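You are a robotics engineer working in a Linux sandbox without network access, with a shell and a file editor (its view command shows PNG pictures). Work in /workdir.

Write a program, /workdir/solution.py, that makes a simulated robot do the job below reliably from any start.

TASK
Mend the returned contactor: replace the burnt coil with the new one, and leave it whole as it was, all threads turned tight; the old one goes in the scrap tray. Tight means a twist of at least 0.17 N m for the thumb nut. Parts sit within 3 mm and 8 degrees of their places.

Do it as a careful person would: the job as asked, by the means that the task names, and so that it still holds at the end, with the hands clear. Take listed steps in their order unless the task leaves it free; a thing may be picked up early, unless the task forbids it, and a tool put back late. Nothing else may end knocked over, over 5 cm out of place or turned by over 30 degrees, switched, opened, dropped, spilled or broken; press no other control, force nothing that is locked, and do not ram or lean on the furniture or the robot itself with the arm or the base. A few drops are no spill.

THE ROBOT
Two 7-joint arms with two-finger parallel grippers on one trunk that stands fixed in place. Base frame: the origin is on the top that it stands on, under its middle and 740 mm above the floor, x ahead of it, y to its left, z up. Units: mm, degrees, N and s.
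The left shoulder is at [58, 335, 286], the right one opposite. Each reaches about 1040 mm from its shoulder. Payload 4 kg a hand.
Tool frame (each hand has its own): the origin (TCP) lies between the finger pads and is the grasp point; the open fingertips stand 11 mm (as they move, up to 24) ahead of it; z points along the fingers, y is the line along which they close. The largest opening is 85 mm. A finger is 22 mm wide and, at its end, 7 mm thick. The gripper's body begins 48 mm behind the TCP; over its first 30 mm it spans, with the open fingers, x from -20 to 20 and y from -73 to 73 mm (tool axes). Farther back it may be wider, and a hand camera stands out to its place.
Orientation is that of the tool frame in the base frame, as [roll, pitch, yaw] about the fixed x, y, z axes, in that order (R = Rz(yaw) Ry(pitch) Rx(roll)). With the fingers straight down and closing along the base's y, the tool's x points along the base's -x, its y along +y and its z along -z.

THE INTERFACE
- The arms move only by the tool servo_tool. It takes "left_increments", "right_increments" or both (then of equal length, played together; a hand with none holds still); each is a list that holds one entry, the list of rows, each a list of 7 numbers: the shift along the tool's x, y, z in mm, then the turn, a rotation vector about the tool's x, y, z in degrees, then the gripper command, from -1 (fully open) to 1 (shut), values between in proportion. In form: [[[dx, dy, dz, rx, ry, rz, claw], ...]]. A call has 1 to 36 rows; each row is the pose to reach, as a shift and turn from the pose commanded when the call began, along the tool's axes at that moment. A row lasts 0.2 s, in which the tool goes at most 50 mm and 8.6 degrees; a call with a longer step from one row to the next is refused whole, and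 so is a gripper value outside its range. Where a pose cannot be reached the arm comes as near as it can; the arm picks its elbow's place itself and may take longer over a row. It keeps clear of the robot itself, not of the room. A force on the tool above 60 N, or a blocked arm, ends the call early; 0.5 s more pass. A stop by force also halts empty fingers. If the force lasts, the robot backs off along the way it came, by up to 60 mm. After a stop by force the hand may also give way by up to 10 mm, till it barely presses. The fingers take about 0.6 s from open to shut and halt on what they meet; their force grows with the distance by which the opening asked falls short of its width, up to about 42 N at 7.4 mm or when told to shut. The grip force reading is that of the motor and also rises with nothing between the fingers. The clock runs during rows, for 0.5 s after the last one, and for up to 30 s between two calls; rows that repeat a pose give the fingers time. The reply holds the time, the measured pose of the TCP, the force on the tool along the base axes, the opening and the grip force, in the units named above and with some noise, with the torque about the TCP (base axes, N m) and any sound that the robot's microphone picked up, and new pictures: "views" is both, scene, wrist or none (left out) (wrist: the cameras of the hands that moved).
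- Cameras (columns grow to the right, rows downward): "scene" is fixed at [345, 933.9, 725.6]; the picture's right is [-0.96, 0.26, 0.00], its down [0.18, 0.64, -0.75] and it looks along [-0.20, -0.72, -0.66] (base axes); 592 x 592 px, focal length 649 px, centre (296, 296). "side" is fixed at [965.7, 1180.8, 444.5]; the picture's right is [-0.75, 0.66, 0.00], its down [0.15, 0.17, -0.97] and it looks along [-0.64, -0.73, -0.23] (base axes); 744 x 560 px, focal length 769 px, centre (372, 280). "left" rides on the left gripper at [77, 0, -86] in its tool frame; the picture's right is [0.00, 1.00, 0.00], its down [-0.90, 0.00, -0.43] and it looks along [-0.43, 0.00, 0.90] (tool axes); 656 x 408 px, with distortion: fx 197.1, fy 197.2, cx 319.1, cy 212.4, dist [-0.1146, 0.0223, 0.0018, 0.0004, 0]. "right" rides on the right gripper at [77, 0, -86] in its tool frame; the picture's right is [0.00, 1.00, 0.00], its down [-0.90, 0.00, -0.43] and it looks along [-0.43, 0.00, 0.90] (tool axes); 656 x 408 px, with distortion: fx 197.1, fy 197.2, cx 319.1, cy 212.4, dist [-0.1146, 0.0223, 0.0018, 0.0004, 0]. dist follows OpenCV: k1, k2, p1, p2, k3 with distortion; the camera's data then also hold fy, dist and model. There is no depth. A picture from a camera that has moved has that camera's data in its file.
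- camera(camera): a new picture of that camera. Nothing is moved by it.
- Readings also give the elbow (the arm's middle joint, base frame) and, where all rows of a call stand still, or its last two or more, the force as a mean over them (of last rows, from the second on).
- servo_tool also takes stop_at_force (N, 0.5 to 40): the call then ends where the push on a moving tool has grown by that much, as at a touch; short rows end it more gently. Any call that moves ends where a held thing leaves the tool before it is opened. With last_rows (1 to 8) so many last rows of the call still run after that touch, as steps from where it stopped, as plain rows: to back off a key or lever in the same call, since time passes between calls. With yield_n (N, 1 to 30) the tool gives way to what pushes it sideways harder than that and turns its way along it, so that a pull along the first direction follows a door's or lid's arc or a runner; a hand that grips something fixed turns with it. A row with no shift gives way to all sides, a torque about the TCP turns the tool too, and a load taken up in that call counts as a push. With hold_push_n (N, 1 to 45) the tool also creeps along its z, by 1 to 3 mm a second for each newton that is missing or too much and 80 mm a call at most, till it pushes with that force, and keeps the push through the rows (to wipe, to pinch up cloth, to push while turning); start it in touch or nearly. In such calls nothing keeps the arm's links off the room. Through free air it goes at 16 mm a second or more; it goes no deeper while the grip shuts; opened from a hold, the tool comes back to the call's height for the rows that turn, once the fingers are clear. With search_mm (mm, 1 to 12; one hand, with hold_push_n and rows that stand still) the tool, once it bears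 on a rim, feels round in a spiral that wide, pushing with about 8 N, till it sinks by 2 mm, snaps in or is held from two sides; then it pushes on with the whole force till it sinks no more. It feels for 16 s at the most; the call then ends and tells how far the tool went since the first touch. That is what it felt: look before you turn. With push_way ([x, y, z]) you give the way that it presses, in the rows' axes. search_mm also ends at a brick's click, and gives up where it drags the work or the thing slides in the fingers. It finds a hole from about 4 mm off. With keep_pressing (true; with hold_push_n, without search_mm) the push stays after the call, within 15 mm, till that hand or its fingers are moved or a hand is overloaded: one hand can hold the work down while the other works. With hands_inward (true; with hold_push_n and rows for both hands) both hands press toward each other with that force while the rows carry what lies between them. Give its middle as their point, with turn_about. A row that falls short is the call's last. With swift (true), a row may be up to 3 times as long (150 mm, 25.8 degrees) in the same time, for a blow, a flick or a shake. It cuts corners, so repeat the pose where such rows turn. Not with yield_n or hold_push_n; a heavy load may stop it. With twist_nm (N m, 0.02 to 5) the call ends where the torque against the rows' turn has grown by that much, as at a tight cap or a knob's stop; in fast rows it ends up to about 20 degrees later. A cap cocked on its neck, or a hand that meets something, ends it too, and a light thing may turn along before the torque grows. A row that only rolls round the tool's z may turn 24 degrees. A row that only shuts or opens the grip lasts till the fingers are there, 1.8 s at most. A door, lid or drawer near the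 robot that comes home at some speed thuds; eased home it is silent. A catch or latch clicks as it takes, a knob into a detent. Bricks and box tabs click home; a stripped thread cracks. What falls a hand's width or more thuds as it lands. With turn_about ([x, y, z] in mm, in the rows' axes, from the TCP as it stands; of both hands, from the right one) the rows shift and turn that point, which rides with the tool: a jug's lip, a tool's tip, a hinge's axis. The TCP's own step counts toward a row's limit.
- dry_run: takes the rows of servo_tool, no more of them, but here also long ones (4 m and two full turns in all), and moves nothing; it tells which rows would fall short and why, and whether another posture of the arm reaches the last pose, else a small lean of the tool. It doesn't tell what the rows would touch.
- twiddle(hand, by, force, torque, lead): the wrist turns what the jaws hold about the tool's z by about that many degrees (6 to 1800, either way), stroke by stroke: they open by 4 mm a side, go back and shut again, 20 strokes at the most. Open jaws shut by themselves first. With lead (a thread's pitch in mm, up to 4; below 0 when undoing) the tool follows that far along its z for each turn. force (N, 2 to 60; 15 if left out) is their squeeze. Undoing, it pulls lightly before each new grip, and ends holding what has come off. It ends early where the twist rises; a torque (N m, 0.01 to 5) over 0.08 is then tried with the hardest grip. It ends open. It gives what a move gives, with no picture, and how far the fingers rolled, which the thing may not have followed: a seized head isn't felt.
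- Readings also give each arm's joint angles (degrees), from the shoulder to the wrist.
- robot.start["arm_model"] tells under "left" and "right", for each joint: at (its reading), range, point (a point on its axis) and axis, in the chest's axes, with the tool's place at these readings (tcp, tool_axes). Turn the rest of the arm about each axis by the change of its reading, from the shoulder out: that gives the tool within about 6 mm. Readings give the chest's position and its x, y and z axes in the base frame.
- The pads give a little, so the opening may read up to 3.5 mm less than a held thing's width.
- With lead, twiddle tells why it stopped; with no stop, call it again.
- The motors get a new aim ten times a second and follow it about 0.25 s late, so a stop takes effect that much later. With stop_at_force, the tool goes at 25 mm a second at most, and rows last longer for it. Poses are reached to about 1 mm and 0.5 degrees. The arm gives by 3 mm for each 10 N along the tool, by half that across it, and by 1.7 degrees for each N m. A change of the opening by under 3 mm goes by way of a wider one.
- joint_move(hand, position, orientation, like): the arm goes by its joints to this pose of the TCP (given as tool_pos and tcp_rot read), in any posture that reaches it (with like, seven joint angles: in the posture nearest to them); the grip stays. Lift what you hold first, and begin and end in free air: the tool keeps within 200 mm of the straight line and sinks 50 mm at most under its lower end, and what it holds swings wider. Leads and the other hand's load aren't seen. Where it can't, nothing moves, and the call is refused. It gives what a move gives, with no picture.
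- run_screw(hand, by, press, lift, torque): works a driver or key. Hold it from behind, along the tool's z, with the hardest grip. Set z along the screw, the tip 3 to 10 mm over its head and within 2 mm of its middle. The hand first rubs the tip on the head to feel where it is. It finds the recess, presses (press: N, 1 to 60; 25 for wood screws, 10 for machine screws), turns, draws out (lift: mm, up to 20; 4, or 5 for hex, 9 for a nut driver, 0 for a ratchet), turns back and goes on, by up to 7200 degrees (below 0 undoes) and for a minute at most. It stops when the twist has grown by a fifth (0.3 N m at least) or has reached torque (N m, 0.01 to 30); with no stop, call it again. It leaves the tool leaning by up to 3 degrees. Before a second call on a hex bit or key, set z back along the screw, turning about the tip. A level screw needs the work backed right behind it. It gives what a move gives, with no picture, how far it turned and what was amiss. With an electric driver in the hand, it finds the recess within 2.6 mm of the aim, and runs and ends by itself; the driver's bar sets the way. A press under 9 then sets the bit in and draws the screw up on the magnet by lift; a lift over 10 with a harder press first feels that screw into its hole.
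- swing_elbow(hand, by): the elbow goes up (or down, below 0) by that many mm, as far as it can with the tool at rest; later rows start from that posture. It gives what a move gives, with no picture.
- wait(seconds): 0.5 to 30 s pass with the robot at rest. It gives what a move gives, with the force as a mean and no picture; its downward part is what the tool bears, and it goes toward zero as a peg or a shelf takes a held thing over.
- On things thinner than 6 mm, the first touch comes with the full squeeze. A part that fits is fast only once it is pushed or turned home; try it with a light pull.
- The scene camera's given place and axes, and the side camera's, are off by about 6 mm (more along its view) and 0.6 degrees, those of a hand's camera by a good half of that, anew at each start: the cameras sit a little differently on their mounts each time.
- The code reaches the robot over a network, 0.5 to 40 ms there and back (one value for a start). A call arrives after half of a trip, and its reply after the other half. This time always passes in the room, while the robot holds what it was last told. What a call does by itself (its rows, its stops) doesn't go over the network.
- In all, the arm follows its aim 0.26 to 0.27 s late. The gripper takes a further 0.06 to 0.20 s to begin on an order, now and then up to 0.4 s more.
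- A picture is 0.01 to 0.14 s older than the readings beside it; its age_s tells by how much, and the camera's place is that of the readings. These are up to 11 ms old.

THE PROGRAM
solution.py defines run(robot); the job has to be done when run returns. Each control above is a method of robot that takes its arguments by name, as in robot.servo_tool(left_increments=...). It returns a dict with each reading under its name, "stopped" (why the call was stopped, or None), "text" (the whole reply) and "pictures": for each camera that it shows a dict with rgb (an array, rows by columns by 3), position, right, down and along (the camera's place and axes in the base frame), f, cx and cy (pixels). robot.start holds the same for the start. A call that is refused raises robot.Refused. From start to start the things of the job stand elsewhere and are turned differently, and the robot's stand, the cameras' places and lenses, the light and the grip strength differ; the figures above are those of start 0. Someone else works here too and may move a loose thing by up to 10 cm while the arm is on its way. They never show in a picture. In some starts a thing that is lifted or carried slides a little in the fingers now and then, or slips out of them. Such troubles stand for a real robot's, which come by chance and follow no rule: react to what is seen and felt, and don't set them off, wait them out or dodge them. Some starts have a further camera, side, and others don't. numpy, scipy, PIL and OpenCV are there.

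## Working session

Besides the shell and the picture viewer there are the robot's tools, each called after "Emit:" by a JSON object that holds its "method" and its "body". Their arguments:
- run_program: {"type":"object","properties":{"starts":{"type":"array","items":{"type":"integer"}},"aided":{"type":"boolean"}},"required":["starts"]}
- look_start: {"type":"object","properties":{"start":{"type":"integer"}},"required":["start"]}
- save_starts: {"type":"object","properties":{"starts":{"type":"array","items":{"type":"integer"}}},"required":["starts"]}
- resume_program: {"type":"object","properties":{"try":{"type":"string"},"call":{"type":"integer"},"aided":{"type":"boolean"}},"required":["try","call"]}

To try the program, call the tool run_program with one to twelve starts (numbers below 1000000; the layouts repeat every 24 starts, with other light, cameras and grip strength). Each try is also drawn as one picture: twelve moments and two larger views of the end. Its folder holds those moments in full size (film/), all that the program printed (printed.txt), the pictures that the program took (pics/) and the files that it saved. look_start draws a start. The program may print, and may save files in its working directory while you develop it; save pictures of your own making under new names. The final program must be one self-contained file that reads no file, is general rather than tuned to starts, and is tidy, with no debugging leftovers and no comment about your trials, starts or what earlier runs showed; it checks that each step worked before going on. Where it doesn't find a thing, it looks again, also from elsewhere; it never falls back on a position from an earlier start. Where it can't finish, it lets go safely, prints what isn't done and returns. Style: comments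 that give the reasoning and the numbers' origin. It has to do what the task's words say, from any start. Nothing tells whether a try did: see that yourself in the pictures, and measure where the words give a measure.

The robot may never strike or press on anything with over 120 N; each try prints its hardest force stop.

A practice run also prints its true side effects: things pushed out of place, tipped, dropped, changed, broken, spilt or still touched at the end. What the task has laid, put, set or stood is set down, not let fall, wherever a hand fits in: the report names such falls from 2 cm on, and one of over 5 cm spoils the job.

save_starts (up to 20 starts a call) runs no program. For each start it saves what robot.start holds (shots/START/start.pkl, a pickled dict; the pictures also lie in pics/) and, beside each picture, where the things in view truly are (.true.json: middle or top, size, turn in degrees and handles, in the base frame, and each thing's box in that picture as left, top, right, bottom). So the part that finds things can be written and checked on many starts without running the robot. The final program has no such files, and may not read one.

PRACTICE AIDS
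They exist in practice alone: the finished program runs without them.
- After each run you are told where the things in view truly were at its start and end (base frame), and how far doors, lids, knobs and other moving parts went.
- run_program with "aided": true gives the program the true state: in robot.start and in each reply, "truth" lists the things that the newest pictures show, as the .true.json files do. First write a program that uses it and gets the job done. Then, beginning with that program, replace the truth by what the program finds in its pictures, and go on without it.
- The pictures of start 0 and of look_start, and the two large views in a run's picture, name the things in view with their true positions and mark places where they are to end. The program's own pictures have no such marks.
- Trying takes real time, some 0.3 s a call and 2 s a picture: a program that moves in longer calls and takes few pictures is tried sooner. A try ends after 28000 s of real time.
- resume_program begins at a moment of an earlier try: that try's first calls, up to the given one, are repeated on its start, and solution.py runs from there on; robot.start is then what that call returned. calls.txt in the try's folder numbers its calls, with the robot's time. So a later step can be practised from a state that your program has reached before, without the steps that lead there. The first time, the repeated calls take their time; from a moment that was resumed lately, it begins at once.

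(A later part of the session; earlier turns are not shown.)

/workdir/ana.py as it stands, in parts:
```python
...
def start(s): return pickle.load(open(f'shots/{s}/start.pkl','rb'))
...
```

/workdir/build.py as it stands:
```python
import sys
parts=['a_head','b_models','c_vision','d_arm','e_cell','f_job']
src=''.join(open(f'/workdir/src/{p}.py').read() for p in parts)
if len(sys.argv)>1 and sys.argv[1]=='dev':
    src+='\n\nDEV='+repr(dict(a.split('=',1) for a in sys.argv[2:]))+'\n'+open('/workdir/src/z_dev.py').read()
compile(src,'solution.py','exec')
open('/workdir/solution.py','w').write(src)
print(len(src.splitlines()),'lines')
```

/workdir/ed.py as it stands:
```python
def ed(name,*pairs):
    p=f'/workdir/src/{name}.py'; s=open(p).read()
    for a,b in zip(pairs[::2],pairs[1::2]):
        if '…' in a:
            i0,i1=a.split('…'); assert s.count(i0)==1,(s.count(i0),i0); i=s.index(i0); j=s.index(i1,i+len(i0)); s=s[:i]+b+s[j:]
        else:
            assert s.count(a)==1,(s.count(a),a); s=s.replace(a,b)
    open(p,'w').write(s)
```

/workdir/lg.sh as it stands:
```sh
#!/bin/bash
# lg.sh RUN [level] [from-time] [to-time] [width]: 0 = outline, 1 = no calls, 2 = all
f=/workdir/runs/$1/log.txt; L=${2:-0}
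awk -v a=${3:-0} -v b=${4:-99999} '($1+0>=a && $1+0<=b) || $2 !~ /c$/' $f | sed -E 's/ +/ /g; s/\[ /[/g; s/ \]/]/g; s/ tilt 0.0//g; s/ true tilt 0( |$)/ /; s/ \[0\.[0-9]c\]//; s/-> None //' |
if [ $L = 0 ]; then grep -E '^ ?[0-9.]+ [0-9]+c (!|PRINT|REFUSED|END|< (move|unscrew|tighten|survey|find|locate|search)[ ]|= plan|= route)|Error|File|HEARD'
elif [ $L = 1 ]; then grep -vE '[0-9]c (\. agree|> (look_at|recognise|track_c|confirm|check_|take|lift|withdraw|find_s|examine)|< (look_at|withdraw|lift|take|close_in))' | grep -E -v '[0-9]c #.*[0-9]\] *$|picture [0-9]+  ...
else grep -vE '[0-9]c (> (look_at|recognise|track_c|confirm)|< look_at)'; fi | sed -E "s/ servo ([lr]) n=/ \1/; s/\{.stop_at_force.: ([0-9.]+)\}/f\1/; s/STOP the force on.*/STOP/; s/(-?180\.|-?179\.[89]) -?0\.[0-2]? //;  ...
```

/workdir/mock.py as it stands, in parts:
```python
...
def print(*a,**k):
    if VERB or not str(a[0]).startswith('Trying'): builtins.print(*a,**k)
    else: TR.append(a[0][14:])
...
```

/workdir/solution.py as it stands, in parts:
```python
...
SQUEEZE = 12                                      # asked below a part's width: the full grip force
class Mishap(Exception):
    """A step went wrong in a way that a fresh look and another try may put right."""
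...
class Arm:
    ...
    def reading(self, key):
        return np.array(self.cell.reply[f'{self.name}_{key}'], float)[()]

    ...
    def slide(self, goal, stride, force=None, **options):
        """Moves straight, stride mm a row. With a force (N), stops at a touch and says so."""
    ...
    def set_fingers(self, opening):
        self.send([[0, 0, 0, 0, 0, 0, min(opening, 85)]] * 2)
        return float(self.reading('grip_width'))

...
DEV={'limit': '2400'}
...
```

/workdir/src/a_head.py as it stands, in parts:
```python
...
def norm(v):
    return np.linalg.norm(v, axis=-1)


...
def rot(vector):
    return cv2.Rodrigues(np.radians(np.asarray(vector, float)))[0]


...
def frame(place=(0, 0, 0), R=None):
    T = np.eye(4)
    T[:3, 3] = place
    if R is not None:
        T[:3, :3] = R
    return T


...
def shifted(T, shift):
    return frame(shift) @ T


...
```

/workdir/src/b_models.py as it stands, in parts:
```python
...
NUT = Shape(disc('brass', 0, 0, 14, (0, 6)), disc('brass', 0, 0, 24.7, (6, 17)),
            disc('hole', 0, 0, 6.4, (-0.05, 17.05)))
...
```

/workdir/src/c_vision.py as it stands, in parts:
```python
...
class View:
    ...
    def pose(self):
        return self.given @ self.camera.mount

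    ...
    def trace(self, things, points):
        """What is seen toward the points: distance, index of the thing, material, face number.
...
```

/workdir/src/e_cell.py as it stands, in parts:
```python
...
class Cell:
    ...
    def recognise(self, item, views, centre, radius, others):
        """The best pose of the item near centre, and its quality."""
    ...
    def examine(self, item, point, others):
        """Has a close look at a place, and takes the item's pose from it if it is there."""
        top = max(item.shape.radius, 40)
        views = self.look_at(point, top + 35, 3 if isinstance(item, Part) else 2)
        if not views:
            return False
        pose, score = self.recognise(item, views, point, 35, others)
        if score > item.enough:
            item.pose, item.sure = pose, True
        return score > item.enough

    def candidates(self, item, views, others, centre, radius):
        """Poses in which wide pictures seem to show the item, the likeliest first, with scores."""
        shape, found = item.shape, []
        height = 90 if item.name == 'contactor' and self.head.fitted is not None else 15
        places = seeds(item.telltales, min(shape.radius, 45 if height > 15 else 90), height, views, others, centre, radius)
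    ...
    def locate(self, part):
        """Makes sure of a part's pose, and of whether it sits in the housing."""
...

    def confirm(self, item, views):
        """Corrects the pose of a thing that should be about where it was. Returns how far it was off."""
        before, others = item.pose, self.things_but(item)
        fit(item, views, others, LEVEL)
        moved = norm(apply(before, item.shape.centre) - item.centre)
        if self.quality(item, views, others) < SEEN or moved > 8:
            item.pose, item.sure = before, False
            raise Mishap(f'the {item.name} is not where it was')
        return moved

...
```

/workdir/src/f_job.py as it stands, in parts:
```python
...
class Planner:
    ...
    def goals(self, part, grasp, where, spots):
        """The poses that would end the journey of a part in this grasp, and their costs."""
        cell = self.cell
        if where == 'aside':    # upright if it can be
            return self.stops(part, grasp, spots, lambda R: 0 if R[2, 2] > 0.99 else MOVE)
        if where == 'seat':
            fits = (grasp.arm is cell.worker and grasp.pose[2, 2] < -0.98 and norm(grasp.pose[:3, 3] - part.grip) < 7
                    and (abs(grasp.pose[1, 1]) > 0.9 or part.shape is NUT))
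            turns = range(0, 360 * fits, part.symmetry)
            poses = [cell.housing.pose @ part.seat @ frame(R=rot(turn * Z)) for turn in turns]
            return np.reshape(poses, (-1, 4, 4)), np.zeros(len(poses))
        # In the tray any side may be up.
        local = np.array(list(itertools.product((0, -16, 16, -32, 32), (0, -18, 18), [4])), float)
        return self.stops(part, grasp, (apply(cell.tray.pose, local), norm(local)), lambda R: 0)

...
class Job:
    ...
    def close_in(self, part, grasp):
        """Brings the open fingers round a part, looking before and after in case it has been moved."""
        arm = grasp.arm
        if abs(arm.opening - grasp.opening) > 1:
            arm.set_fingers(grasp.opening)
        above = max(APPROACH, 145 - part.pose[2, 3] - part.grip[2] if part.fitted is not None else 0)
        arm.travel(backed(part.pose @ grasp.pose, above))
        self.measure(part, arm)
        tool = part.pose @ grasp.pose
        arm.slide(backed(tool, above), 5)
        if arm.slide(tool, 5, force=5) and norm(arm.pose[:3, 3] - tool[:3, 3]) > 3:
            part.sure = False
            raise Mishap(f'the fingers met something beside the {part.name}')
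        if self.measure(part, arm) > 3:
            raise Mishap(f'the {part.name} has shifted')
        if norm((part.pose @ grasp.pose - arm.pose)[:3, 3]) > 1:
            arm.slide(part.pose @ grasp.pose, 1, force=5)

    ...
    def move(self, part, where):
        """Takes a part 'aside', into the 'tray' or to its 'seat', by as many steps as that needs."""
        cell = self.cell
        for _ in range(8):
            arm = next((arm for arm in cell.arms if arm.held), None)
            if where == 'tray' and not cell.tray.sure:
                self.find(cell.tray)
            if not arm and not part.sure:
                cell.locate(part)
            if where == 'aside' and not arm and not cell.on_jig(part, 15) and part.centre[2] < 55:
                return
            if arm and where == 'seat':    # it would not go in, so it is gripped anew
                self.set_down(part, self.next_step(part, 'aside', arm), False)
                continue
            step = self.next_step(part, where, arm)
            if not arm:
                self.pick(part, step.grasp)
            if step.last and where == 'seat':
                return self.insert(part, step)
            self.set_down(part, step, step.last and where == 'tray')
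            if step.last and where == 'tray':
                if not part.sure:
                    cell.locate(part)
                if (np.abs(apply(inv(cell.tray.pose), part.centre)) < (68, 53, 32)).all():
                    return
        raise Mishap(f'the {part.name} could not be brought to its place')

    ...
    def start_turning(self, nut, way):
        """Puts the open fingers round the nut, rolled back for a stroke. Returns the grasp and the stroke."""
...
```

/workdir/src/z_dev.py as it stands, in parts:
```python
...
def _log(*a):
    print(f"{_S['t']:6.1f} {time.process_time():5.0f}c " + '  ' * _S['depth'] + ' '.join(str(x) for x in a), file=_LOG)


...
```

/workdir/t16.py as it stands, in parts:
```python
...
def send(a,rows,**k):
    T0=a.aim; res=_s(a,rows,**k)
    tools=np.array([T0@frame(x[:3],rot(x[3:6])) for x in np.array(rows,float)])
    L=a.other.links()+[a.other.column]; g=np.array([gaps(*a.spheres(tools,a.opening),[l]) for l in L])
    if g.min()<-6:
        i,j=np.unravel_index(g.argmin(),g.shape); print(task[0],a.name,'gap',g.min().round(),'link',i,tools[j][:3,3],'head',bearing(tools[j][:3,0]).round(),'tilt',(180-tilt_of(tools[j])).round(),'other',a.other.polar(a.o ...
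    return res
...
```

```bash
cd /workdir && ./lg.sh 031_start12 2 600 740 220 | grep -v '\. agree' | head -120
```

```text
 600.5 43c #254 l20 [0. 0. 0. 0. -0. 120.] -> [436.5 404.7 95.2] [-89.8] F [0.4 0. -0.6] T 0.0 w 84.7 0.0 q [-35 115 41 73] el102 
 600.5 43c #255 picture 73 left
 600.5 44c < recognise -> [[494. 411.4 37.] yaw 23.0 tilt 143.6, 0.87] [1.0c]
 600.5 44c < examine -> True armature: c=[505.5 416.3 20.] yaw 23.0 tilt 143.6 | err [-0.5 0.3 1.] dyaw 0.0 true tilt 144 [1.3c]
 600.5 44c < search armature: c=[505.5 416.3 20.] yaw 23.0 tilt 143.6 | err [-0.5 0.3 1.] dyaw 0.0 true tilt 144 [3.0c]
 600.5 44c < locate armature: c=[505.5 416.3 20.] yaw 23.0 tilt 143.6 | err [-0.5 0.3 1.] dyaw 0.0 true tilt 144 [6.6c]
 600.5 45c = plan(armature, seat, None) -> Step(Grasp(left at [14.8 0. 23.] y=[0. 1. 0.] z=[-0.9 0. 0.4] w=45.6 o=68) -> [347.9 506.5 25.7] yaw 164.2 tilt 90.0 last=False) armature: c=[505.5 416.3 20.] yaw 23.0 tilt 143.
 600.5 45c > close_in(armature, Grasp(left at [14.8 0. 23.] y=[0. 1. 0.] z=[-0.9 0. 0.4] w=45.6 o=68))
 604.2 45c #256 l2 [0. 0. 0.] -> [436.6 404.7 95.2] [-89.8] F [-0.3 0. 0.3] T -0.01 w 67.9 0.1 q [-35 115 41 73] el102 
 605.8 45c #257 swing l n=0 {'by': 300} -> [436.6 404.5 95.3] [-89.8] F [0.2 0.3 0.1] T 0.01 w 67.9 0.0 q [-12 115 37 92] el36 SHORT 
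 610.9 45c #258 l23 [-28.3 -108.7 16. -29.6 -19.3 -109.8] -> [545.4 433.1 78.] [179.8 30.1 23.2] F [-0.1 -0.1 0.3] T 0.02 w 67.9 0.1 q [17 56 94 1] el39 
 610.9 45c #259 picture 74 left
 610.9 45c < confirm -> 1.84 armature: c=[507.3 416.9 20.] yaw 23.4 tilt 143.6 | err [1.3 0.9 1.] dyaw 0.4 true tilt 144
 611.7 45c #260 l1 [1.6 -0.1 -0.9 -0.2 -0. -0.3] -> [546.1 434.2 79.1] [179.7 30.1 23.1] F [-0.3 0.5 0.] T 0.0 w 67.9 0.0 q [17 56 94 1] el40 
 614.7 45c #261 l12 [0.2 0.1 59.9 0. 0. -0.1] f5 -> [524. 424.9 36.6] [179.8 30.1 23.1] F [-0.6 -0.6 -0.8] T 0.01 w 67.9 0.4 q [16 64 86 2] el40 STOP stopped in row 12 (left hand): the force on the to 
 614.7 45c ! close_in Mishap the fingers met something beside the armature
 614.7 45c ! move Mishap the fingers met something beside the armature
 614.7 45c PRINT Trying again: the fingers met something beside the armature.
 614.7 45c > withdraw()
 616.7 45c #262 wait l n=0 {'seconds': 1.5} -> [523.9 424.2 36.9] [179.8 30. 23.1] F [-0.1 1. -0.1] T -0.02 w 67.9 0.0 q [16 64 86 2] el39 
 618.0 45c #263 l4 [0. 0. -30.] -> [538.2 430.4 62.2] [179.7 30. 23.1] F [0.2 -0.2 0.6] T 0.01 w 67.9 0.0 q [17 59 91 1] el40 
 619.4 45c #264 l4 [0. -0. -30.] -> [551.7 436.5 88.4] [179.8 30. 23.2] F [0.2 -1. -0.2] T -0.01 w 67.9 0.1 q [17 54 96 0] el36 
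 619.4 45c < withdraw -> None
 619.4 45c > move(armature, seat)
 619.4 45c > locate(armature)
 619.4 45c > examine(armature, [507.3 416.9 10.], list11)
 620.7 45c #265 l2 [0. 0. 0.] -> [551.7 436.5 88.3] [179.7 30. 23.2] F [0.3 1.1 -0.1] T -0.01 w 84.5 0.0 q [17 54 96 0] el36 
 623.1 45c #266 l9 [-99.4 -14.5 61.5 -1.6 30. -6.7] -> [438.3 403.9 84.3] [30.] F [-0.2 0.3 -0.8] T 0.02 w 84.5 0.0 q [20 116 36 -2] el48 
 623.1 45c #267 picture 75 left
 627.7 45c #268 l20 [0. 0. 0. -0. -0. 120.] -> [439. 402.4 84.7] [-89.7] F [-0.5 0.4 0.6] T 0.01 w 84.5 0.0 q [-13 115 36 89] el42 
 627.7 45c #269 picture 76 left
 629.9 45c #270 l8 [-26.7 -137.4 0.] -> [576.1 430.1 85.6] [-89.7] F [0.6 -0.1 0.3] T 0.05 w 84.5 0.1 q [-13 87 51 92] el44 
 629.9 45c #271 picture 77 left
 629.9 46c < recognise -> [[493.2 407.7 36.1] yaw 24.5 tilt 144.7, 0.83] [1.1c]
 629.9 46c < examine -> True armature: c=[504.5 412.4 18.9] yaw 24.5 tilt 144.7 | err [-0.5 0.4 -0.1] dyaw 0.5 true tilt 144 [1.3c]
 629.9 46c < locate armature: c=[504.5 412.4 18.9] yaw 24.5 tilt 144.7 | err [-0.5 0.4 -0.1] dyaw 0.5 true tilt 144 [1.3c]
 629.9 48c = plan(armature, seat, None) -> Step(Grasp(left at [15.7 0. 17.9] y=[0. 1. 0.] z=[-0.9 0. 0.4] w=45.6 o=68) -> [357.3 512. 25.7] yaw 164.2 tilt 90.0 last=False) armature: c=[504.5 412.4 18.9] yaw 24.5 tilt 144
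 629.9 48c > close_in(armature, Grasp(left at [15.7 0. 17.9] y=[0. 1. 0.] z=[-0.9 0. 0.4] w=45.6 o=68))
 633.5 48c #272 l2 [0. 0. 0.] -> [576. 430.1 85.7] [-89.7] F [0.5 0.1 -0.1] T -0.02 w 67.9 0.0 q [-13 87 51 91] el44 
 640.7 48c #273 l33 [0.3 34.5 2.4 -30.3 -18.3 -110.4] -> [541.3 429.6 82.6] [178.8 29.9 23.2] F [-0.2 -0.6 -0.4] T 0.02 w 67.9 0.2 q [12 58 93 -1] el28 
 640.7 48c #274 picture 78 left
 640.7 48c < confirm -> 0.58 armature: c=[504.4 411.8 18.9] yaw 25.2 tilt 144.7 | err [-0.6 -0.2 -0.1] dyaw 1.2 true tilt 144
 641.5 48c #275 l1 [-0.3 -0.1 0.2 -0.4 0. -0.6] -> [540.1 429.5 82.5] [178.8 29.9 24.] F [-0.6 0.1 0.3] T 0.01 w 67.9 0.0 q [13 59 92 -2] el27 
 644.6 48c #276 l12 [0.2 0. 59.8] f5 -> [517.6 419.5 37.] [178.8 29.8 24.] F [0.6 0. 0.5] T 0.01 w 67.9 0.1 q [12 67 84 -1] el30 STOP stopped in row 12 (left hand): the force on the to 
 644.6 48c ! close_in Mishap the fingers met something beside the armature
 644.6 48c ! move Mishap the fingers met something beside the armature
 644.6 48c PRINT Trying again: the fingers met something beside the armature.
 644.6 48c > withdraw()
 646.6 48c #277 wait l n=0 {'seconds': 1.5} -> [518.1 419.5 36.8] [178.8 29.8 23.9] F [-0.7 -0.8 0.2] T -0.02 w 67.9 0.1 q [12 67 84 -1] el29 
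 647.9 48c #278 l4 [0. 0. -30.] -> [531. 425.6 63.1] [178.8 29.8 24.] F [-0.4 -0.4 0.9] T -0.01 w 67.9 0.1 q [12 62 89 -1] el28 
 649.1 48c #279 l3 [0. -0. -30.] -> [544.2 432. 88.9] [178.9 29.8 24.] F [-0.2 0.3 -0.7] T 0.0 w 67.9 0.1 q [12 57 94 -2] el27 
 650.4 48c #280 l4 [-0. 0. -30.] -> [558.5 438.1 115.] [178.8 29.8 23.9] F [1. 0.3 0.4] T -0.01 w 67.9 0.0 q [12 50 100 -3] el20 
 650.4 48c < withdraw -> None
 650.4 48c > move(armature, seat)
 650.4 48c > locate(armature)
 650.4 48c > examine(armature, [504.4 411.8 10.], list11)
 651.6 48c #281 l2 [0. 0. 0.] -> [558.5 438.2 114.9] [178.8 29.8 23.9] F [-0.1 -0.2 1.1] T 0.0 w 84.8 0.0 q [12 50 100 -3] el20 
 654.0 48c #282 l9 [-96.3 -15.3 89.4 -0.4 29.8 -5.6] -> [434.6 398.5 85.2] [30.] F [0.4 0.1 0.6] T 0.01 w 84.8 0.1 q [15 117 35 -6] el33 
 654.0 48c #283 picture 79 left
 658.6 48c #284 l20 [0. 0. 0. -0. -0. 120.] -> [435.3 398.5 85.4] [-89.7] F [-0.3 -0.3 -0.2] T 0.0 w 84.8 0.1 q [-19 116 36 84] el58 
 658.6 48c #285 picture 80 left
 660.8 48c #286 l8 [-25.4 -137.7 0.] -> [572.5 423.2 84.2] [-89.7] F [0.2 0.6 -0.1] T 0.02 w 84.8 0.2 q [-17 88 51 88] el58 
 660.8 48c #287 picture 81 left
 660.8 49c < recognise -> [[493.3 407.4 35.7] yaw 24.6 tilt 144.2, 0.85] [1.1c]
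 660.8 49c < examine -> True armature: c=[504.6 412.4 18.5] yaw 24.6 tilt 144.2 | err [-0.4 0.4 -0.5] dyaw -0.4 true tilt 144 [1.3c]
 660.8 49c < locate armature: c=[504.6 412.4 18.5] yaw 24.6 tilt 144.2 | err [-0.4 0.4 -0.5] dyaw -0.4 true tilt 144 [1.3c]
 660.8 50c = plan(armature, seat, None) -> Step(Grasp(left at [15.8 0. 18.] y=[0. 1. 0.] z=[-0.9 0. 0.4] w=45.6 o=68) -> [357.3 512. 25.7] yaw 164.2 tilt 90.0 last=False) armature: c=[504.6 412.4 18.5] yaw 24.6 tilt 144.
 660.8 50c > close_in(armature, Grasp(left at [15.8 0. 18.] y=[0. 1. 0.] z=[-0.9 0. 0.4] w=45.6 o=68))
 664.6 50c #288 l2 [0. 0. 0.] -> [572.5 423.3 84.6] [-89.7] F [0.2 -1.2 0.8] T 0.0 w 68.2 0.0 q [-17 88 51 88] el58 
 671.8 50c #289 l33 [-5.2 31.4 2.8 -30.1 -18.9 -111.2] -> [541.3 429.4 81.4] [179.4 30.2 24.1] F [0.4 -0.6 0.] T 0.0 w 68.2 0.0 q [8 58 93 -4] el15 
 671.8 50c #290 picture 82 left
 671.8 51c < confirm -> 1.24 armature: c=[503.6 411.6 18.5] yaw 25.0 tilt 144.2 | err [-1.4 -0.4 -0.5] dyaw -0.0 true tilt 144
 672.6 51c #291 l1 [-1.1 0. 0.6 -0.2 0. -0.3] -> [540.5 429.5 81.6] [179.4 30.2 24.6] F [-0.4 0.1 0.4] T -0.01 w 68.2 0.1 q [8 58 92 -4] el16 
 675.5 51c #292 l12 [-0. 0. 59.8 0.1 0.1 0.] f5 -> [513.5 415.7 31.2] [179.4 30.3 24.6] F [0.3 0.1 0.7] T 0.01 w 68.2 0.0 q [8 68 82 -4] el16 
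 675.5 51c #293 picture 83 left
 675.5 51c < confirm -> 3.99 armature: c=[500.2 409.6 18.5] yaw 26.1 tilt 144.2 | err [-4.8 -2.4 -0.5] dyaw 1.1 true tilt 144
 675.5 51c ! close_in Mishap the armature has shifted
 675.5 51c ! move Mishap the armature has shifted
 675.5 51c PRINT Trying again: the armature has shifted.
 675.5 51c > withdraw()
 677.6 51c #294 wait l n=0 {'seconds': 1.5} -> [513.7 415.9 31.3] [179.4 30.2 24.6] F [-0.6 -0.1 0.7] T 0.03 w 68.2 0.1 q [8 68 82 -4] el16 
 679.0 51c #295 l4 [0. -0. -30.] -> [526.8 422.5 56.2] [179.4 30.2 24.6] F [-0.2 -0.3 0.6] T -0.02 w 68.2 0.0 q [8 63 87 -4] el18 
 680.3 51c #296 l4 [0. 0. -30.] -> [540.8 428.7 82.4] [179.4 30.2 24.6] F [-0.1 0.2 -0.4] T 0.0 w 68.2 0.0 q [8 58 93 -5] el15 
 681.5 51c #297 l3 [0. 0. -30.] -> [554.4 435.4 108.] [179.4 30.2 24.6] F [0.2 -0.6 0.] T 0.0 w 68.2 0.0 q [8 52 98 -5] el13 
 681.5 51c < withdraw -> None
 681.5 51c > move(armature, seat)
 681.5 52c = plan(armature, seat, None) -> Step(Grasp(left at [15.8 0. 18.] y=[0. 1. 0.] z=[-0.9 0. 0.4] w=45.6 o=68) -> [357.3 512. 25.7] yaw 164.2 tilt 90.0 last=False) armature: c=[500.2 409.6 18.5] yaw 26.1 tilt 144.
 681.5 52c > close_in(armature, Grasp(left at [15.8 0. 18.] y=[0. 1. 0.] z=[-0.9 0. 0.4] w=45.6 o=68))
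 684.4 52c #298 l5 [-3.3 -0.7 32.2 -0.4 0.2 -0.9] -> [536.9 427.4 82.5] [179.9 30. 25.4] F [-0.1 0. 0.1] T 0.01 w 68.2 0.0 q [8 60 92 -5] el15 
 684.4 52c #299 picture 84 left
 684.4 52c < confirm -> 4.27 armature: c=[503.8 411.8 18.5] yaw 24.5 tilt 144.2 | err [-1.2 -0.2 -0.5] dyaw -0.5 true tilt 144
 685.2 52c #300 l1 [3.7 0.7 -2.1 0.8 -0. 1.4] -> [541.2 429.2 82.5] [179.9 30. 23.9] F [0.5 0.2 0.] T -0.02 w 68.2 0.2 q [8 58 93 -4] el16 
 688.5 52c #301 l13 [-0. 0.1 60.1 -0.1 -0. -0.] f5 -> [516.9 418.2 35.4] [179.9 30. 23.9] F [-0.1 0.6 -0.5] T -0.05 w 68.2 0.1 q [7 67 83 -4] el16 STOP stopped in row 13 (left hand): the force on the to 
 688.5 52c ! close_in Mishap the fingers met something beside the armature
 688.5 52c ! move Mishap the fingers met something beside the armature
 688.5 52c PRINT Trying again: the fingers met something beside the armature.
 688.5 52c > withdraw()
 690.5 52c #302 wait l n=0 {'seconds': 1.5} -> [517.6 418.1 35.5] [179.9 30. 23.8] F [0.1 -0.6 1.] T -0.02 w 68.2 0.2 q [7 67 83 -4] el16 
 691.7 52c #303 l3 [0. -0. -30.] -> [532.1 424.5 61.8] [179.9 29.9 23.8] F [-0.3 0.3 0.9] T -0.01 w 68.2 0.1 q [8 62 88 -4] el15 
 692.8 52c #304 l3 [-0. -0. -30.] -> [544.5 430.1 88.] [179.9 29.9 23.9] F [-0.1 0.3 0.6] T 0.03 w 68.2 0.0 q [8 57 94 -5] el14 
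 694.1 52c #305 l4 [0. -0. -30.] -> [557.6 436.2 113.5] [179.9 30. 23.9] F [0.6 0.5 0.] T -0.01 w 68.2 0.0 q [8 50 99 -5] el13 
 694.1 52c < withdraw -> None
 694.1 52c > move(armature, seat)
 694.1 52c > locate(armature)
 694.1 52c > examine(armature, [503.8 411.8 10.], list11)
 695.3 52c #306 l2 [0. 0. 0.] -> [557.6 436.1 113.5] [179.9 30. 23.9] F [-0.9 -0.4 -0.2] T -0.02 w 84.7 0.1 q [8 50 99 -5] el13 
 697.7 52c #307 l9 [-96.5 -16. 88.7 -1.5 29.9 -6.] -> [434. 398.3 85.] [30.1] F [-0.2 0.5 -0.3] T -0.01 w 84.7 0.0 q [10 117 35 -11] el18 
 697.7 52c #308 picture 85 left
 702.2 52c #309 l20 [-0. -0. -0. -0. -0. 120.] -> [434.5 399. 85.4] [-89.9] F [-0.4 0.3 0.2] T 0.01 w 84.7 0.1 q [-24 116 36 80] el72 
 702.2 52c #310 picture 86 left
 704.4 52c #311 l8 [-25.4 -137.7 -0.] -> [572.9 425.7 85.2] [-89.8] F [-1.2 -0.4 -0.9] T -0.02 w 84.7 0.0 q [-23 88 52 84] el76 
 704.4 52c #312 picture 87 left
 704.4 53c < recognise -> [[493. 406. 35.4] yaw 26.4 tilt 144.1, 0.85] [1.0c]
 704.4 53c < examine -> True armature: c=[504. 411.6 18.3] yaw 26.4 tilt 144.1 | err [-0. -0.4 -0.7] dyaw -0.6 true tilt 144 [1.1c]
 704.4 53c < locate armature: c=[504. 411.6 18.3] yaw 26.4 tilt 144.1 | err [-0. -0.4 -0.7] dyaw -0.6 true tilt 144 [1.1c]
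 704.4 54c = plan(armature, seat, None) -> Step(Grasp(left at [15.8 0. 18.] y=[0. 1. 0.] z=[-0.9 0. 0.4] w=45.6 o=68) -> [347.9 506.5 25.7] yaw 164.2 tilt 90.0 last=False) armature: c=[504. 411.6 18.3] yaw 26.4 tilt 144.
 704.4 54c > close_in(armature, Grasp(left at [15.8 0. 18.] y=[0. 1. 0.] z=[-0.9 0. 0.4] w=45.6 o=68))
 707.8 54c #313 l2 [0. 0. 0.] -> [572.7 425.7 85.2] [-89.8] F [0.5 -0.1 0.5] T 0.01 w 68.3 0.1 q [-23 88 52 84] el76 
 715.0 54c #314 l33 [-5.1 31.8 3. -30.2 -19.2 -113.7] -> [541.3 429.3 82.5] [-179.6 30.3 26.9] F [0.2 -0.6 0.3] T -0.03 w 68.3 0.1 q [4 58 92 -9] el4 
 715.0 54c #315 picture 88 left
```

```bash
cd /workdir && for r in runs/02[4-9]_* runs/03*; do f=$r/log.txt; [ -f $f ] || continue; echo -n "$(basename $r): "; grep -E '< (move) ' $f | grep -E 'head|armature' | sed -E 's/.*-> None +(head|armature).*c=\[ *[-0-9.]+ +[-0-9.]+ +([-0-9.]+) *\] yaw ([-0-9.]+).*dyaw ([-0-9.]+).*/\1 z\2 y\3 d\4;/' | grep -E 'z(79|7[01]|69|78)' | tr '\n' ' '; grep -E '< survey' $f | sed -E 's/.*yaw ([-0-9.]+) tilt.*/H \1/'; done 2>/dev/null | cut -c1-170 | tail -45
```

```text
024_start1: 025_start0: armature z70.1 y90.3 d0.3; head z79.1 y89.6 d-0.4; H 90.0
025_start13: armature z70.1 y-89.7 d0.3; head z79.1 y91.3 d-179.7; H -89.9
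025_start14: armature z70.1 y90.2 d0.2; head z79.1 y90.1 d0.1; H 90.0
025_start2: H 89.9
025_start5: armature z70.1 y90.2 d-0.8; head z79.1 y90.4 d-0.6; H 89.9
025_start8: armature z70.1 y-89.8 d0.2; head z79.1 y-89.3 d-0.3; H -89.9
027_start0: armature z70.1 y-89.8 d0.2; head z79.1 y90.0 d0.0; H 90.0
027_start10: armature z70.1 y-89.9 d0.1; head z79.1 y90.3 d-179.7; H -90.0
027_start18: armature z70.1 y90.1 d0.1; head z79.1 y90.4 d-0.6; H 90.0
027_start2: H 90.2
027_start5: H 90.0
027_start7: armature z70.1 y-135.5 d-0.5; head z79.1 y-135.2 d-0.2; H -134.9
028_start12: H -135.0
028_start17: armature z70.1 y-134.9 d0.1; head z79.1 y-135.2 d-0.2; H -134.9
028_start2: armature z70.1 y89.9 d-0.1; head z79.1 y90.1 d0.1; H 89.8
028_start21: H -90.1
028_start22: armature z70.1 y-89.3 d0.7; head z79.1 y-89.9 d0.1; H -89.8
028_start23: armature z70.1 y-134.8 d0.2; head z79.1 y-135.0 d-0.0; H -135.0
028_start5: armature z70.1 y89.9 d-0.1; head z79.1 y90.7 d-0.3; H 89.9
028_start9: armature z70.1 y-134.7 d0.3; head z79.1 y-135.3 d-0.3; H -134.9
029_start21: 030_start21: 031_start1: armature z70.1 y-134.9 d0.1; head z79.1 y-135.2 d-0.2; H -135.0
031_start12: armature z70.1 y-134.9 d0.1; head z79.1 y-135.0 d-0.0; H -135.1
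031_start14: armature z70.1 y89.9 d-0.1; head z79.1 y90.3 d0.3; H 89.9
031_start16: armature z70.1 y-89.9 d0.1; head z79.1 y-90.2 d-0.2; H -90.0
031_start19: armature z70.1 y-134.6 d0.4; head z79.1 y-135.2 d-0.2; H -135.3
031_start2: armature z70.1 y90.1 d0.1; head z79.1 y90.4 d-0.6; H 90.0
031_start20: armature z70.1 y-135.2 d-0.2; head z79.1 y-135.1 d-0.1; H -135.2
031_start9: armature z70.1 y-134.8 d0.2; head z79.1 y-134.8 d0.2; H -134.9
```

```bash
cd /workdir && for r in runs/031*; do echo "== $r"; awk '/> draw_up/{f=1; print prev} f{print} /< draw_up/{f=0} {prev=$0}' $r/log.txt | grep '#' | sed -E 's/.*n=([0-9]+).* T ([-0-9.]+) w ([0-9.]+) ([0-9.]+).*/\2/' | tr '\n' ' '; echo; done; grep -h HEARD runs/03*/log.txt | sed -E 's/.*HEARD//' | sort | uniq -c
```

```text
== runs/031_start1
-0.06 -0.03 0.09 0.14 0.2 0.2 0.28 0.23 0.22 0.13 0.09 0.05 0.03 -0.02 0.24 0.26 0.32 -0.15 -0.15 0.41 0.46 -0.04 -0.02 0.2 0.11 0.23 0.12 0.32 0.38 
== runs/031_start12
-0.06 -0.06 0.11 0.12 0.23 0.19 0.22 0.28 -0.1 0.0 0.08 0.15 0.13 0.12 0.03 0.05 -0.02 -0.04 0.18 0.2 0.23 0.24 0.33 0.45 
== runs/031_start14
-0.06 0.01 0.11 0.16 0.14 0.12 0.12 0.1 0.02 -0.07 0.22 0.23 0.18 0.29 0.28 0.37 0.39 -0.08 -0.03 0.16 0.12 0.03 0.02 -0.03 0.11 0.17 0.19 0.25 0.29 
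== runs/031_start16
0.03 0.07 0.11 0.17 0.27 0.31 -0.05 -0.01 0.15 0.23 0.16 0.2 0.33 0.36 
== runs/031_start19
-0.05 0.0 0.08 0.16 0.19 0.22 0.29 0.29 -0.05 -0.05 0.11 0.2 0.23 0.21 0.27 0.3 
== runs/031_start2
-0.08 0.01 0.13 0.06 0.17 0.19 0.21 0.29 0.32 -0.07 -0.02 0.07 0.19 0.24 0.19 0.26 0.32 
== runs/031_start20
-0.09 0.01 0.17 0.14 0.18 0.22 0.32 0.37 -0.1 0.02 0.14 0.16 0.18 0.25 0.3 0.36 
== runs/031_start9
-0.07 -0.02 0.06 0.13 0.25 0.16 0.29 0.29 -0.07 -0.04 0.17 0.16 0.23 0.2 0.15 0.11 0.11 0.05 0.0 -0.08 0.15 0.21 0.3 0.35 
      3  thud
```

```bash
cd /workdir && awk '/> draw_up/{f=1; print prev} f{print} /< draw_up/{f=0} {prev=$0}' runs/031_start1/log.txt | sed -E 's/ +/ /g' | cut -c1-210 | head -50; ls runs/031_start1; cat runs/031_start1/printed.txt | tail -5
```

```text
 737.1 44c #313 servo l n=34 [0. 0. 0.3 0. 0. 0. ] {'twist_nm': 0.12} -> [340.1 355.3 129.7] [179.7 0. 65.6] F [-0.1 0.5 0.7] T -0.06 w 24.9 39.0 q [ 82 133 50 -8] el193 STOP stopped in row 8 (left hand): the t
 737.1 44c > draw_up(left, [340.1 355.1 129.8] yaw 111.0 tilt 180.0, 216.00, 0.05)
 738.1 44c #314 servo l n=2 [0. 0. 0. 0. 0. 0.] -> [340.1 355.3 129.7] [179.7 0. 65.8] F [-0.2 -0.5 1.4] T -0.03 w 24.9 39.7 q [ 82 133 50 -9] el196 
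 738.8 44c #315 servo l n=1 [0. 0. 0. 0. 0. 3.] -> [340.3 355.3 129.7] [179.7 0. 62.8] F [-3.2 0.1 0.5] T 0.09 w 24.9 39.3 q [ 81 133 50 -7] el186 
 739.5 44c #316 servo l n=1 [0. 0. 0. 0. 0. 3.] -> [340.3 355.3 129.7] [179.7 0. 59.8] F [-1.1 0.5 0.5] T 0.14 w 24.9 39.8 q [ 80 133 49 -4] el185 
 740.3 44c #317 servo l n=1 [0. 0. 0. 0. 0. 3.] -> [340.2 355.4 129.7] [179.7 0. 57.1] F [ 0.7 -1.2 1. ] T 0.2 w 24.9 39.6 q [ 79 133 49 -2] el180 
 741.0 44c #318 servo l n=1 [0. 0. 0. 0. 0. 3.] -> [340.2 355.3 129.7] [179.7 0. 54.3] F [ 0. -0.4 1. ] T 0.2 w 24.9 39.8 q [ 78 133 48 0] el176 
 741.8 44c #319 servo l n=1 [0. 0. 0. 0. 0. 3.] -> [340.2 355.2 129.7] [179.7 0. 51.2] F [ 0.8 0.1 -0.7] T 0.28 w 24.9 39.3 q [ 77 133 48 2] el169 
 742.5 44c #320 servo l n=1 [0. 0. 0. 0. 0. 3.] -> [340.3 355.3 129.7] [179.7 0.1 47.9] F [ 0.1 -0.1 0.2] T 0.23 w 24.9 40.0 q [ 76 133 47 4] el163 
 743.2 44c #321 servo l n=1 [0. 0. 0. 0. 0. 3.] -> [340.5 355.4 129.6] [179.7 0. 45.1] F [ 0.3 0.4 -0.3] T 0.22 w 24.9 38.7 q [ 75 133 47 6] el159 
 744.1 44c #322 servo l n=1 [0. 0. 0. 0. 0. 3.] -> [340.4 355.2 129.6] [179.7 0.1 41.9] F [0.1 0.3 0. ] T 0.13 w 24.9 38.5 q [ 75 133 46 9] el160 
 744.8 44c #323 servo l n=1 [0. 0. 0. 0. 0. 3.] -> [340.2 355.2 129.5] [179.6 0.2 38.8] F [ 0.7 -2.7 0.3] T 0.09 w 24.5 37.2 q [ 74 133 46 11] el155 
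 745.6 44c #324 servo l n=1 [0. 0. 0. 0. 0. 3.] -> [340.5 355.3 129.4] [179.7 0. 35.6] F [-0.3 -3. 0.8] T 0.05 w 24.5 36.3 q [ 73 133 45 13] el151 
 747.1 44c #325 servo l n=1 [0. 0. 0. 0. 0. 3.] -> [340.3 355.3 129.6] [179.7 0. 32.7] F [ 0.5 0.5 -2.8] T 0.03 w 24.2 35.2 q [ 72 133 45 15] el146 
 747.8 44c #326 servo l n=1 [0. 0. 0. 0. 0. 3.] -> [340.3 354.9 129.3] [179.7 -0.2 29.7] F [0.8 0. 0.4] T -0.02 w 23.5 33.5 q [ 71 133 44 17] el143 
 748.5 44c #327 servo l n=1 [0. 0. 0. 0. 0. 3.] -> [340.5 355.4 129.6] [179.7 -0.1 27.2] F [ 0.6 -1.2 -0.6] T 0.24 w 23.1 32.7 q [ 70 133 44 19] el138 
 749.3 44c #328 servo l n=1 [0. 0. 0. 0. 0. 3.] -> [340.2 355.5 129.6] [179.6 -0.2 24.3] F [ 1.3 -0.5 -0.5] T 0.26 w 22.5 32.5 q [ 69 133 43 21] el134 
 750.0 44c #329 servo l n=1 [0. 0. 0. 0. 0. 3.] -> [340.2 355.5 129.6] [179.6 -0.2 21.3] F [ 0.8 -0.3 0.4] T 0.32 w 23.2 32.4 q [ 68 133 43 23] el131 
 750.0 44c < draw_up -> False [0.0c]
 756.8 44c #333 servo l n=34 [0. 0. 0.3 0. 0. 0. ] {'twist_nm': 0.12} -> [340. 355. 129.8] [180. -0.1 110.3] F [ 1.8 -1.2 0.5] T -0.15 w 23.1 23.9 q [ 92 133 60 -43] el263 STOP stopped in row 3 (left hand): the
 756.8 44c > draw_up(left, [340.1 355.2 129.8] yaw 111.0 tilt 179.9, 216.00, 0.05)
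 757.7 44c #334 servo l n=2 [0. 0. 0. 0. 0. 0.] -> [340. 355. 129.8] [-179.9 -0.1 110.6] F [ 0.6 -0.1 0.7] T -0.15 w 23.1 39.8 q [ 92 133 60 -43] el263 
 758.5 44c #335 servo l n=1 [0. 0. 0. 0. 0. 3.] -> [339.5 355.5 129.9] [-179.9 -0.1 108.6] F [-0.5 0.1 0.9] T 0.41 w 23.1 39.5 q [ 92 133 60 -42] el257 
 759.2 44c #336 servo l n=1 [0. 0. 0. 0. 0. 3.] -> [339.6 355.4 129.8] [-179.9 -0.1 105.5] F [-2. 0.2 1.2] T 0.46 w 23.1 40.1 q [ 91 133 59 -39] el256 
 759.2 44c < draw_up -> True [0.0c]
 878.2 48c #383 servo l n=34 [0. 0. 0.3 0. 0. 0. ] {'twist_nm': 0.12} -> [388.2 402.8 128.3] [180. -0.4 59.5] F [-0.6 1.3 0.4] T -0.04 w 23.9 23.7 q [ 80 124 58 6] el225 STOP stopped in row 11 (left hand): the 
 878.2 48c > draw_up(left, [388.2 403.1 129.8] yaw 123.6 tilt 180.0, 216.00, -0.01)
 879.2 48c #384 servo l n=2 [0. 0. 0. 0. 0. 0.] -> [388.2 402.7 128.3] [179.9 -0.4 59.5] F [ 0.5 1.3 -0.1] T -0.02 w 23.9 39.8 q [ 80 124 58 6] el225 
 879.9 48c #385 servo l n=1 [0. 0. 0. 0. 0. 3.] -> [388.5 402.4 128.4] [179.9 -0.5 56.9] F [1.2 0.8 0.8] T 0.2 w 23.9 40.0 q [ 79 124 57 8] el222 
 881.4 48c #386 servo l n=1 [0. 0. 0. 0. 0. 3.] -> [388.7 402.4 128.3] [179.9 -0.4 53.7] F [0.9 0.6 0. ] T 0.11 w 23.9 39.6 q [ 78 124 56 11] el216 
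 882.1 48c #387 servo l n=1 [0. 0. 0. 0. 0. 3.] -> [388.7 402.5 128.3] [179.9 -0.4 51. ] F [0.3 0.7 0. ] T 0.23 w 23.9 39.3 q [ 77 124 56 13] el212 
 883.7 48c #388 servo l n=1 [0. 0. 0. 0. 0. 3.] -> [388.6 402.3 128.4] [179.9 -0.5 48.1] F [ 0.4 -0.5 0. ] T 0.12 w 23.9 39.4 q [ 76 124 55 15] el209 
 884.4 48c #389 servo l n=1 [0. 0. 0. 0. 0. 3.] -> [388.5 402.7 128.4] [179.8 -0.4 45.1] F [-0.2 -2.3 0.1] T 0.32 w 23.9 40.1 q [ 75 124 55 17] el202 
 885.1 48c #390 servo l n=1 [0. 0. 0. 0. 0. 3.] -> [388.5 402.4 128.5] [179.9 -0.3 42.3] F [-0.1 -0.5 0.4] T 0.38 w 23.9 39.1 q [ 76 124 55 20] el201 
 885.1 48c < draw_up -> True [0.0c]
calls.txt
film
film.png
keep
log.txt
pics
printed.txt
solution.py
Trying again: a part slipped out of the fingers.
The contactor is mended.
```

```bash
cd /workdir && ./lg.sh 025_start13 0 | grep -E 'head' | cut -c1-250; cat src/x_play.py src/x_resume.py
```

```text
 349.1 21c = plan(head, aside, None) -> Step(Grasp(right at [0. 0. 36.] y=[0. 1. 0.] z=[0. 0. -1.] w=56.2 o=78) -> [176.8 14.5 0.] yaw -90.7 last=True) head: c=[140.1 174.7 79.1] yaw -89.7 |
 393.4 26c < search head: c=[175.3 36.7 23.1] yaw 89.2 | err [-0.7 -0.3 0.1] dyaw -179.8 [4.6c]
 393.4 26c < locate head: c=[175.3 36.7 23.1] yaw 89.2 | err [-0.7 -0.3 0.1] dyaw -179.8 [4.6c]
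 393.4 26c < move head: c=[175.3 36.7 23.1] yaw 89.2 | err [-0.7 -0.3 0.1] dyaw -179.8 [4.6c]
 557.7 31c = plan(head, seat, None) -> Step(Grasp(right at [0. 0. 36.] y=[0. -1. 0.] z=[0. 0. -1.] w=56.2 o=78) -> [140.4 174.8 56.] yaw 90.3 last=True) head: c=[175.3 36.7 23.1] yaw 89.2 | 
 588.5 33c < move head: c=[139.9 174.4 79.1] yaw 91.3 | err [-0.1 0.4 0.1] dyaw -179.7 [1.5c]
def _exp(job):
    cell = job.cell; arm = cell.arms[0]
    goal = frame((364, 378, 200), down(-135)); arm.travel(goal); arm.raise_elbow(); arm.aim = arm.pose
    out = []
    def rec(tag):
        e = inv(arm.aim) @ arm.pose
        out.append((tag, (inv(goal) @ arm.aim)[:3, 3], e[:3, 3], rotvec(e[:3, :3]), arm.reading('joint angles')))
    def row(x=0, y=0, z=0, rx=0, ry=0, rz=0): return [x, y, z, rx, ry, rz, 85]
    for k in range(3):
        arm.send([row()] * 2); rec('still')
    for ax in 'yx':
        for s in [1] * 7 + [-1] * 9:
            arm.send([row(**{ax: 0.4 * s})]); rec(ax + '+-'[s < 0])
    for s in [1] * 6 + [-1] * 4:
        arm.send([row(z=2 * s)]); rec('z' + '+-'[s < 0])
    rng = np.random.default_rng(0)
    for amp, n in ((3, 12), (2, 20)):
        for k in range(5):
            d = rng.normal(size=3) * 8
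            arm.send([row(*d)]); rec('jump')
            ph = np.arange(n) * np.pi / 2
            arm.send([row(a * np.cos(p), a * np.sin(p)) for p, a in zip(ph, np.linspace(amp, 0, n))]); rec('dither%d' % n)
    for k in range(5):
        d = rng.normal(size=3) * 8
        arm.send([row(*d)]); rec('jump')
        arm.send([row(z=-8), row(z=-8), row(z=-4), row(z=-2), row()]); rec('fromabove')
        arm.send([row(z=z) for z in (2, 4, 6, 8)]); rec('on')
        arm.send([row(z=-8)]); rec('up')
    pickle.dump(out, open('play.pkl', 'wb'))
Job.tasks = lambda self: [('x', _exp, self)]
_R, _I = DEV['run'], int(DEV['pic'])
def _kl(i):
    s = pickle.load(open(f'/workdir/runs/{_R}/keep/{i:03d}.pkl', 'rb')); s['pic']['rgb'] = cv2.imdecode(s['pic']['rgb'], 1); return s
_pinit = _Proxy.__init__
def _pi(self, robot):
    ks = [_kl(k) for k in range(4)]
    self._r, self.Refused, self.now = robot, robot.Refused, {k: v for k, v in robot.start.items() if k != 'pictures'}
    self.start = {**ks[0]['reply'], 'pictures': {k['cam']: k['pic'] for k in ks[::-1] if 'poses' not in k}}
    self._state = {**self.start, **self.now}
    _keep(self.start, self.start)
_Proxy.__init__ = _pi
def _setstate(cell, s):
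    cell.reply.update(s['reply'])
    if 'poses' not in s: return
    for t, (n, p) in zip((cell.jig, cell.housing, cell.tray, cell.board, cell.leaflet, *cell.parts), s['poses']): t.pose = p
    for p, f in zip(cell.parts, s['fitted']): p.fitted = f
    if cell.leaflet.pose is not None: cell.easel.pose = cell.leaflet.pose @ frame(R=LEAFLET_LEAN.T)
    for a in cell.arms:
        a.camera.mount, a.camera.stiffness = s['mounts'][a.name]
def _restore(job):
    cell = job.cell; robot = cell.robot
    for i in range(20):
        s = _kl(i)
        if i > 3 and 'survey' not in s['tag']: break
        _setstate(cell, s)
        if s['cam'] in ('scene', 'side'): cell.overview.append(cell.room_view(s['pic']))
        elif 'poses' in s:
            class F:
                start = robot.start
                def camera(self, camera): return {'pictures': {camera: s['pic']}}
            cell.robot = F(); cell.overview.append(cell.arms[s['cam'] == 'right'].look()); cell.robot = robot
    _setstate(cell, _kl(_I)); cell.reply.update(robot.now)
    for a in cell.arms: a.aim, a.opening = a.pose, min(85, float(a.reading('grip_width')))
    above = np.array([cell.housing.pose @ frame((x, 0, z), down(0)) for x in (-34, 34) for z in (58, 200)])
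    cell.worker = max(cell.arms, key=lambda arm: -np.abs(norm(above[:, :2, 3] - arm.shoulder[:2]) - 480).max())
    for p in cell.parts: p.sure = p.fitted is not None
_tasks0 = Job.tasks
Job.tasks = lambda self: [('restore', _restore, self)] + _tasks0(self)[int(DEV['from']):]
if 'more' in DEV: exec(open('/workdir/src/' + DEV['more']).read())
```

```bash
cd /workdir && cp -r src src_bak4 && cat > e1.py <<'EOF'
from ed import ed
ed('e_cell', """        pose, score = self.recognise(item, views, point, 35, others)
        if score > item.enough:
            item.pose, item.sure = pose, True
        return score > item.enough
""", """        pose, score = self.recognise(item, views, point, 35, others)
        if score > item.enough:
            # Of the poses that look alike, the one nearest to the last known is the likeliest.
            last = pose if item.pose is None else item.pose
            item.pose = max((pose @ frame(R=rot(turn * Z)) for turn in range(0, 360, item.symmetry)),
                            key=lambda pose: np.trace(pose[:3, :3].T @ last[:3, :3]))
            item.sure = True
        return score > item.enough
""", """    def confirm(self, item, views):""", """    def neighbours(self, part):
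        \"\"\"The part, and the loose ones that lie within reach of the fingers that take it.\"\"\"
        return [part] + [other for other in self.parts if other is not part and other.fitted is None
                         and other.pose is not None and norm(other.centre - part.centre) < 130]

    def confirm(self, item, views):""")
ed('f_job', """            return np.reshape(poses, (-1, 4, 4)), np.zeros(len(poses))
""", """            return np.reshape(poses, (-1, 4, 4)), np.array(turns) * (part.shape is not NUT)    # best as it was
""", """            part.sure = False
            raise Mishap(f'the fingers met something beside the {part.name}')
""", """            # A falling part may have knocked others about.
            for doubtful in self.cell.neighbours(part):
                doubtful.sure = False
            if part.fitted is None:
                arm.barred.append(tool)
            raise Mishap(f'the fingers met something beside the {part.name}')
""", """            if not arm and not part.sure:
                cell.locate(part)
            if where == 'aside'""", """            if not arm and not part.sure:
                cell.locate(part)
            for other in cell.neighbours(part)[1:]:
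                if not arm and not other.sure:
                    cell.locate(other)
            if where == 'aside'""")
EOF
python3 e1.py
cat > src/x_drop.py <<'EOF'
_send = Arm.send
_D = dict(left=int(DEV.get('drops', 3)), rng=None)
def _dsend(self, rows, **options):
    if _D['rng'] is None:
        _D['rng'] = np.random.default_rng(int(abs(np.asarray(self.cell.robot.start['pictures']['scene']['rgb'], float).sum())) + int(DEV.get('seed', 0)))
    rng = _D['rng']
    only = DEV.get('only')
    if (self.held and not options and _D['left'] and norm(np.array(rows[-1][:3], float)) > 15 and (not only or self.held.name.split()[-1] in only.split(','))
            and rng.random() < float(DEV.get('p', 0.08))):
        _D['left'] -= 1
        k = int(rng.integers(1, min(len(rows), 28) + 1))
        rows = [list(r) for r in rows[:k + 1]]
        shut = rows[-1][6]
        rows[-1][6] = min(85, shut + SQUEEZE + 12)
        rows += [rows[-1]] * 3 + [rows[-1][:6] + [shut]] * 3
        _log('PRINT FORCED DROP', self.held.name, 'from', (self.aim @ frame(rows[-1][:3]))[:3, 3])
    return _send(self, rows, **options)
Arm.send = _dsend
EOF
cat > src/x_tight.py <<'EOF'
def _undo(job, nut):
    grasp, angle = job.start_turning(nut, -1)
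    arm = grasp.arm
    best = []
    for k in range(6):
        best.append(arm.set_fingers(0)); arm.set_fingers(34)
        if best[-1] < 23.6: break
        arm.send([[0, 0, 0, 0, 0, -7, 34]])
    arm.set_fingers(0)
    rest = arm.reading('ft_torque')[2]
    tw = []
    for k in range(22):
        arm.send([[0, 0, 0, 0, 0, -2, 0]] * 3)
        tw.append(round(float(arm.reading('ft_torque')[2]), 2))
    print('widths', best, 'rest', rest, 'undo', tw)
    arm.set_fingers(40)
    arm.slide(shifted(arm.aim, 40 * Z), 12)
_t1 = Job.tasks
Job.tasks = lambda self: _t1(self)[:1] + [('undo', _undo, self, n) for n in self.cell.nuts]
EOF
tail -5 runs/031_start9/calls.txt; ls runs/031_start9/keep | tail -1; python3 build.py dev limit=2400 extra=x_resume.py run=031_start9 pic=$(ls runs/031_start9/keep | tail -1 | sed 's/^0*//; s/.pkl//') from=14 more=x_tight.py
```

```text
357 817.2 s servo_tool
358 817.2 s camera
359 819.5 s wait
360 821.5 s swing_elbow
361 823.3 s servo_tool
087.pkl
2441 lines
```

Emit:
{"method": "resume_program", "body": {"try": "031_start9", "call": 361, "aided": true}}

```text
start 9: the program ran to its end; ended at 947 s after 106 calls; force stops 0; side effects: none; picture: runs/032_start9/film.png
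truly, at the start (base frame, mm): new coil middle [390.0, 566.0, 17.0], turned 53.0 degrees; contact head middle [364.0, 378.0, 79.0], turned -135.0 degrees; thumb nut middle [388.0, 402.0, 110.0], turned -135.0 degrees; thumb nut middle [340.0, 354.0, 110.0], turned -135.0 degrees; burnt coil middle [363.0, 379.0, 42.0], turned -135.0 degrees; scrap tray top [126.0, 114.0, 4.0], turned -130.0 degrees; spare coil kit board middle [541.0, 593.0, 4.0], turned -133.0 degrees; coil change leaflet middle [522.0, 225.0, 133.0], turned -122.0 degrees; magnet housing middle [364.0, 378.0, 62.0], turned -135.0 degrees; repair jig middle [364.0, 378.0, 9.0], turned -135.0 degrees; scrap tray middle [126.0, 114.0, 15.0], turned -130.0 degrees; yellow box middle [138.0, -74.0, 8.0], turned -134.0 degrees
truly, at the end (base frame, mm): new coil middle [363.0, 379.0, 42.0], turned -134.0 degrees; contact head middle [364.0, 378.0, 79.0], turned -134.0 degrees; thumb nut middle [388.0, 403.0, 111.0], turned 148.0 degrees; thumb nut middle [340.0, 354.0, 110.0], turned 138.0 degrees; burnt coil middle [126.0, 112.0, 21.0], turned 105.0 degrees; scrap tray top [126.0, 114.0, 4.0], turned -130.0 degrees; magnet housing middle [364.0, 378.0, 62.0], turned -134.0 degrees; repair jig middle [364.0, 378.0, 9.0], turned -135.0 degrees; coil change leaflet middle [522.0, 225.0, 133.0], turned -122.0 degrees; spare coil kit board middle [541.0, 593.0, 4.0], turned -133.0 degrees
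widths [24.5, 23.8, 23.7, 24.3, 24.7, 24.9] rest 0.01 undo [-0.03, 0.03, 0.03, 0.04, 0.11, -0.01, -0.18, -0.14, -0.15, -0.12, -0.11, -0.03, -0.05, -0.02, -0.01, -0.03, -0.04, -0.06, -0.04, -0.04, -0.02, -0.02]
widths [24.4, 24.9, 24.8, 24.7, 24.2, 23.8] rest -0.05 undo [-0.2, -0.12, -0.17, -0.09, -0.11, -0.08, -0.06, -0.08, -0.05, -0.01, -0.05, -0.01, -0.04, 0.0, 0.0, -0.01, 0.02, -0.04, -0.01, -0.01, 0.01, -0.06]
The contactor is mended.
```

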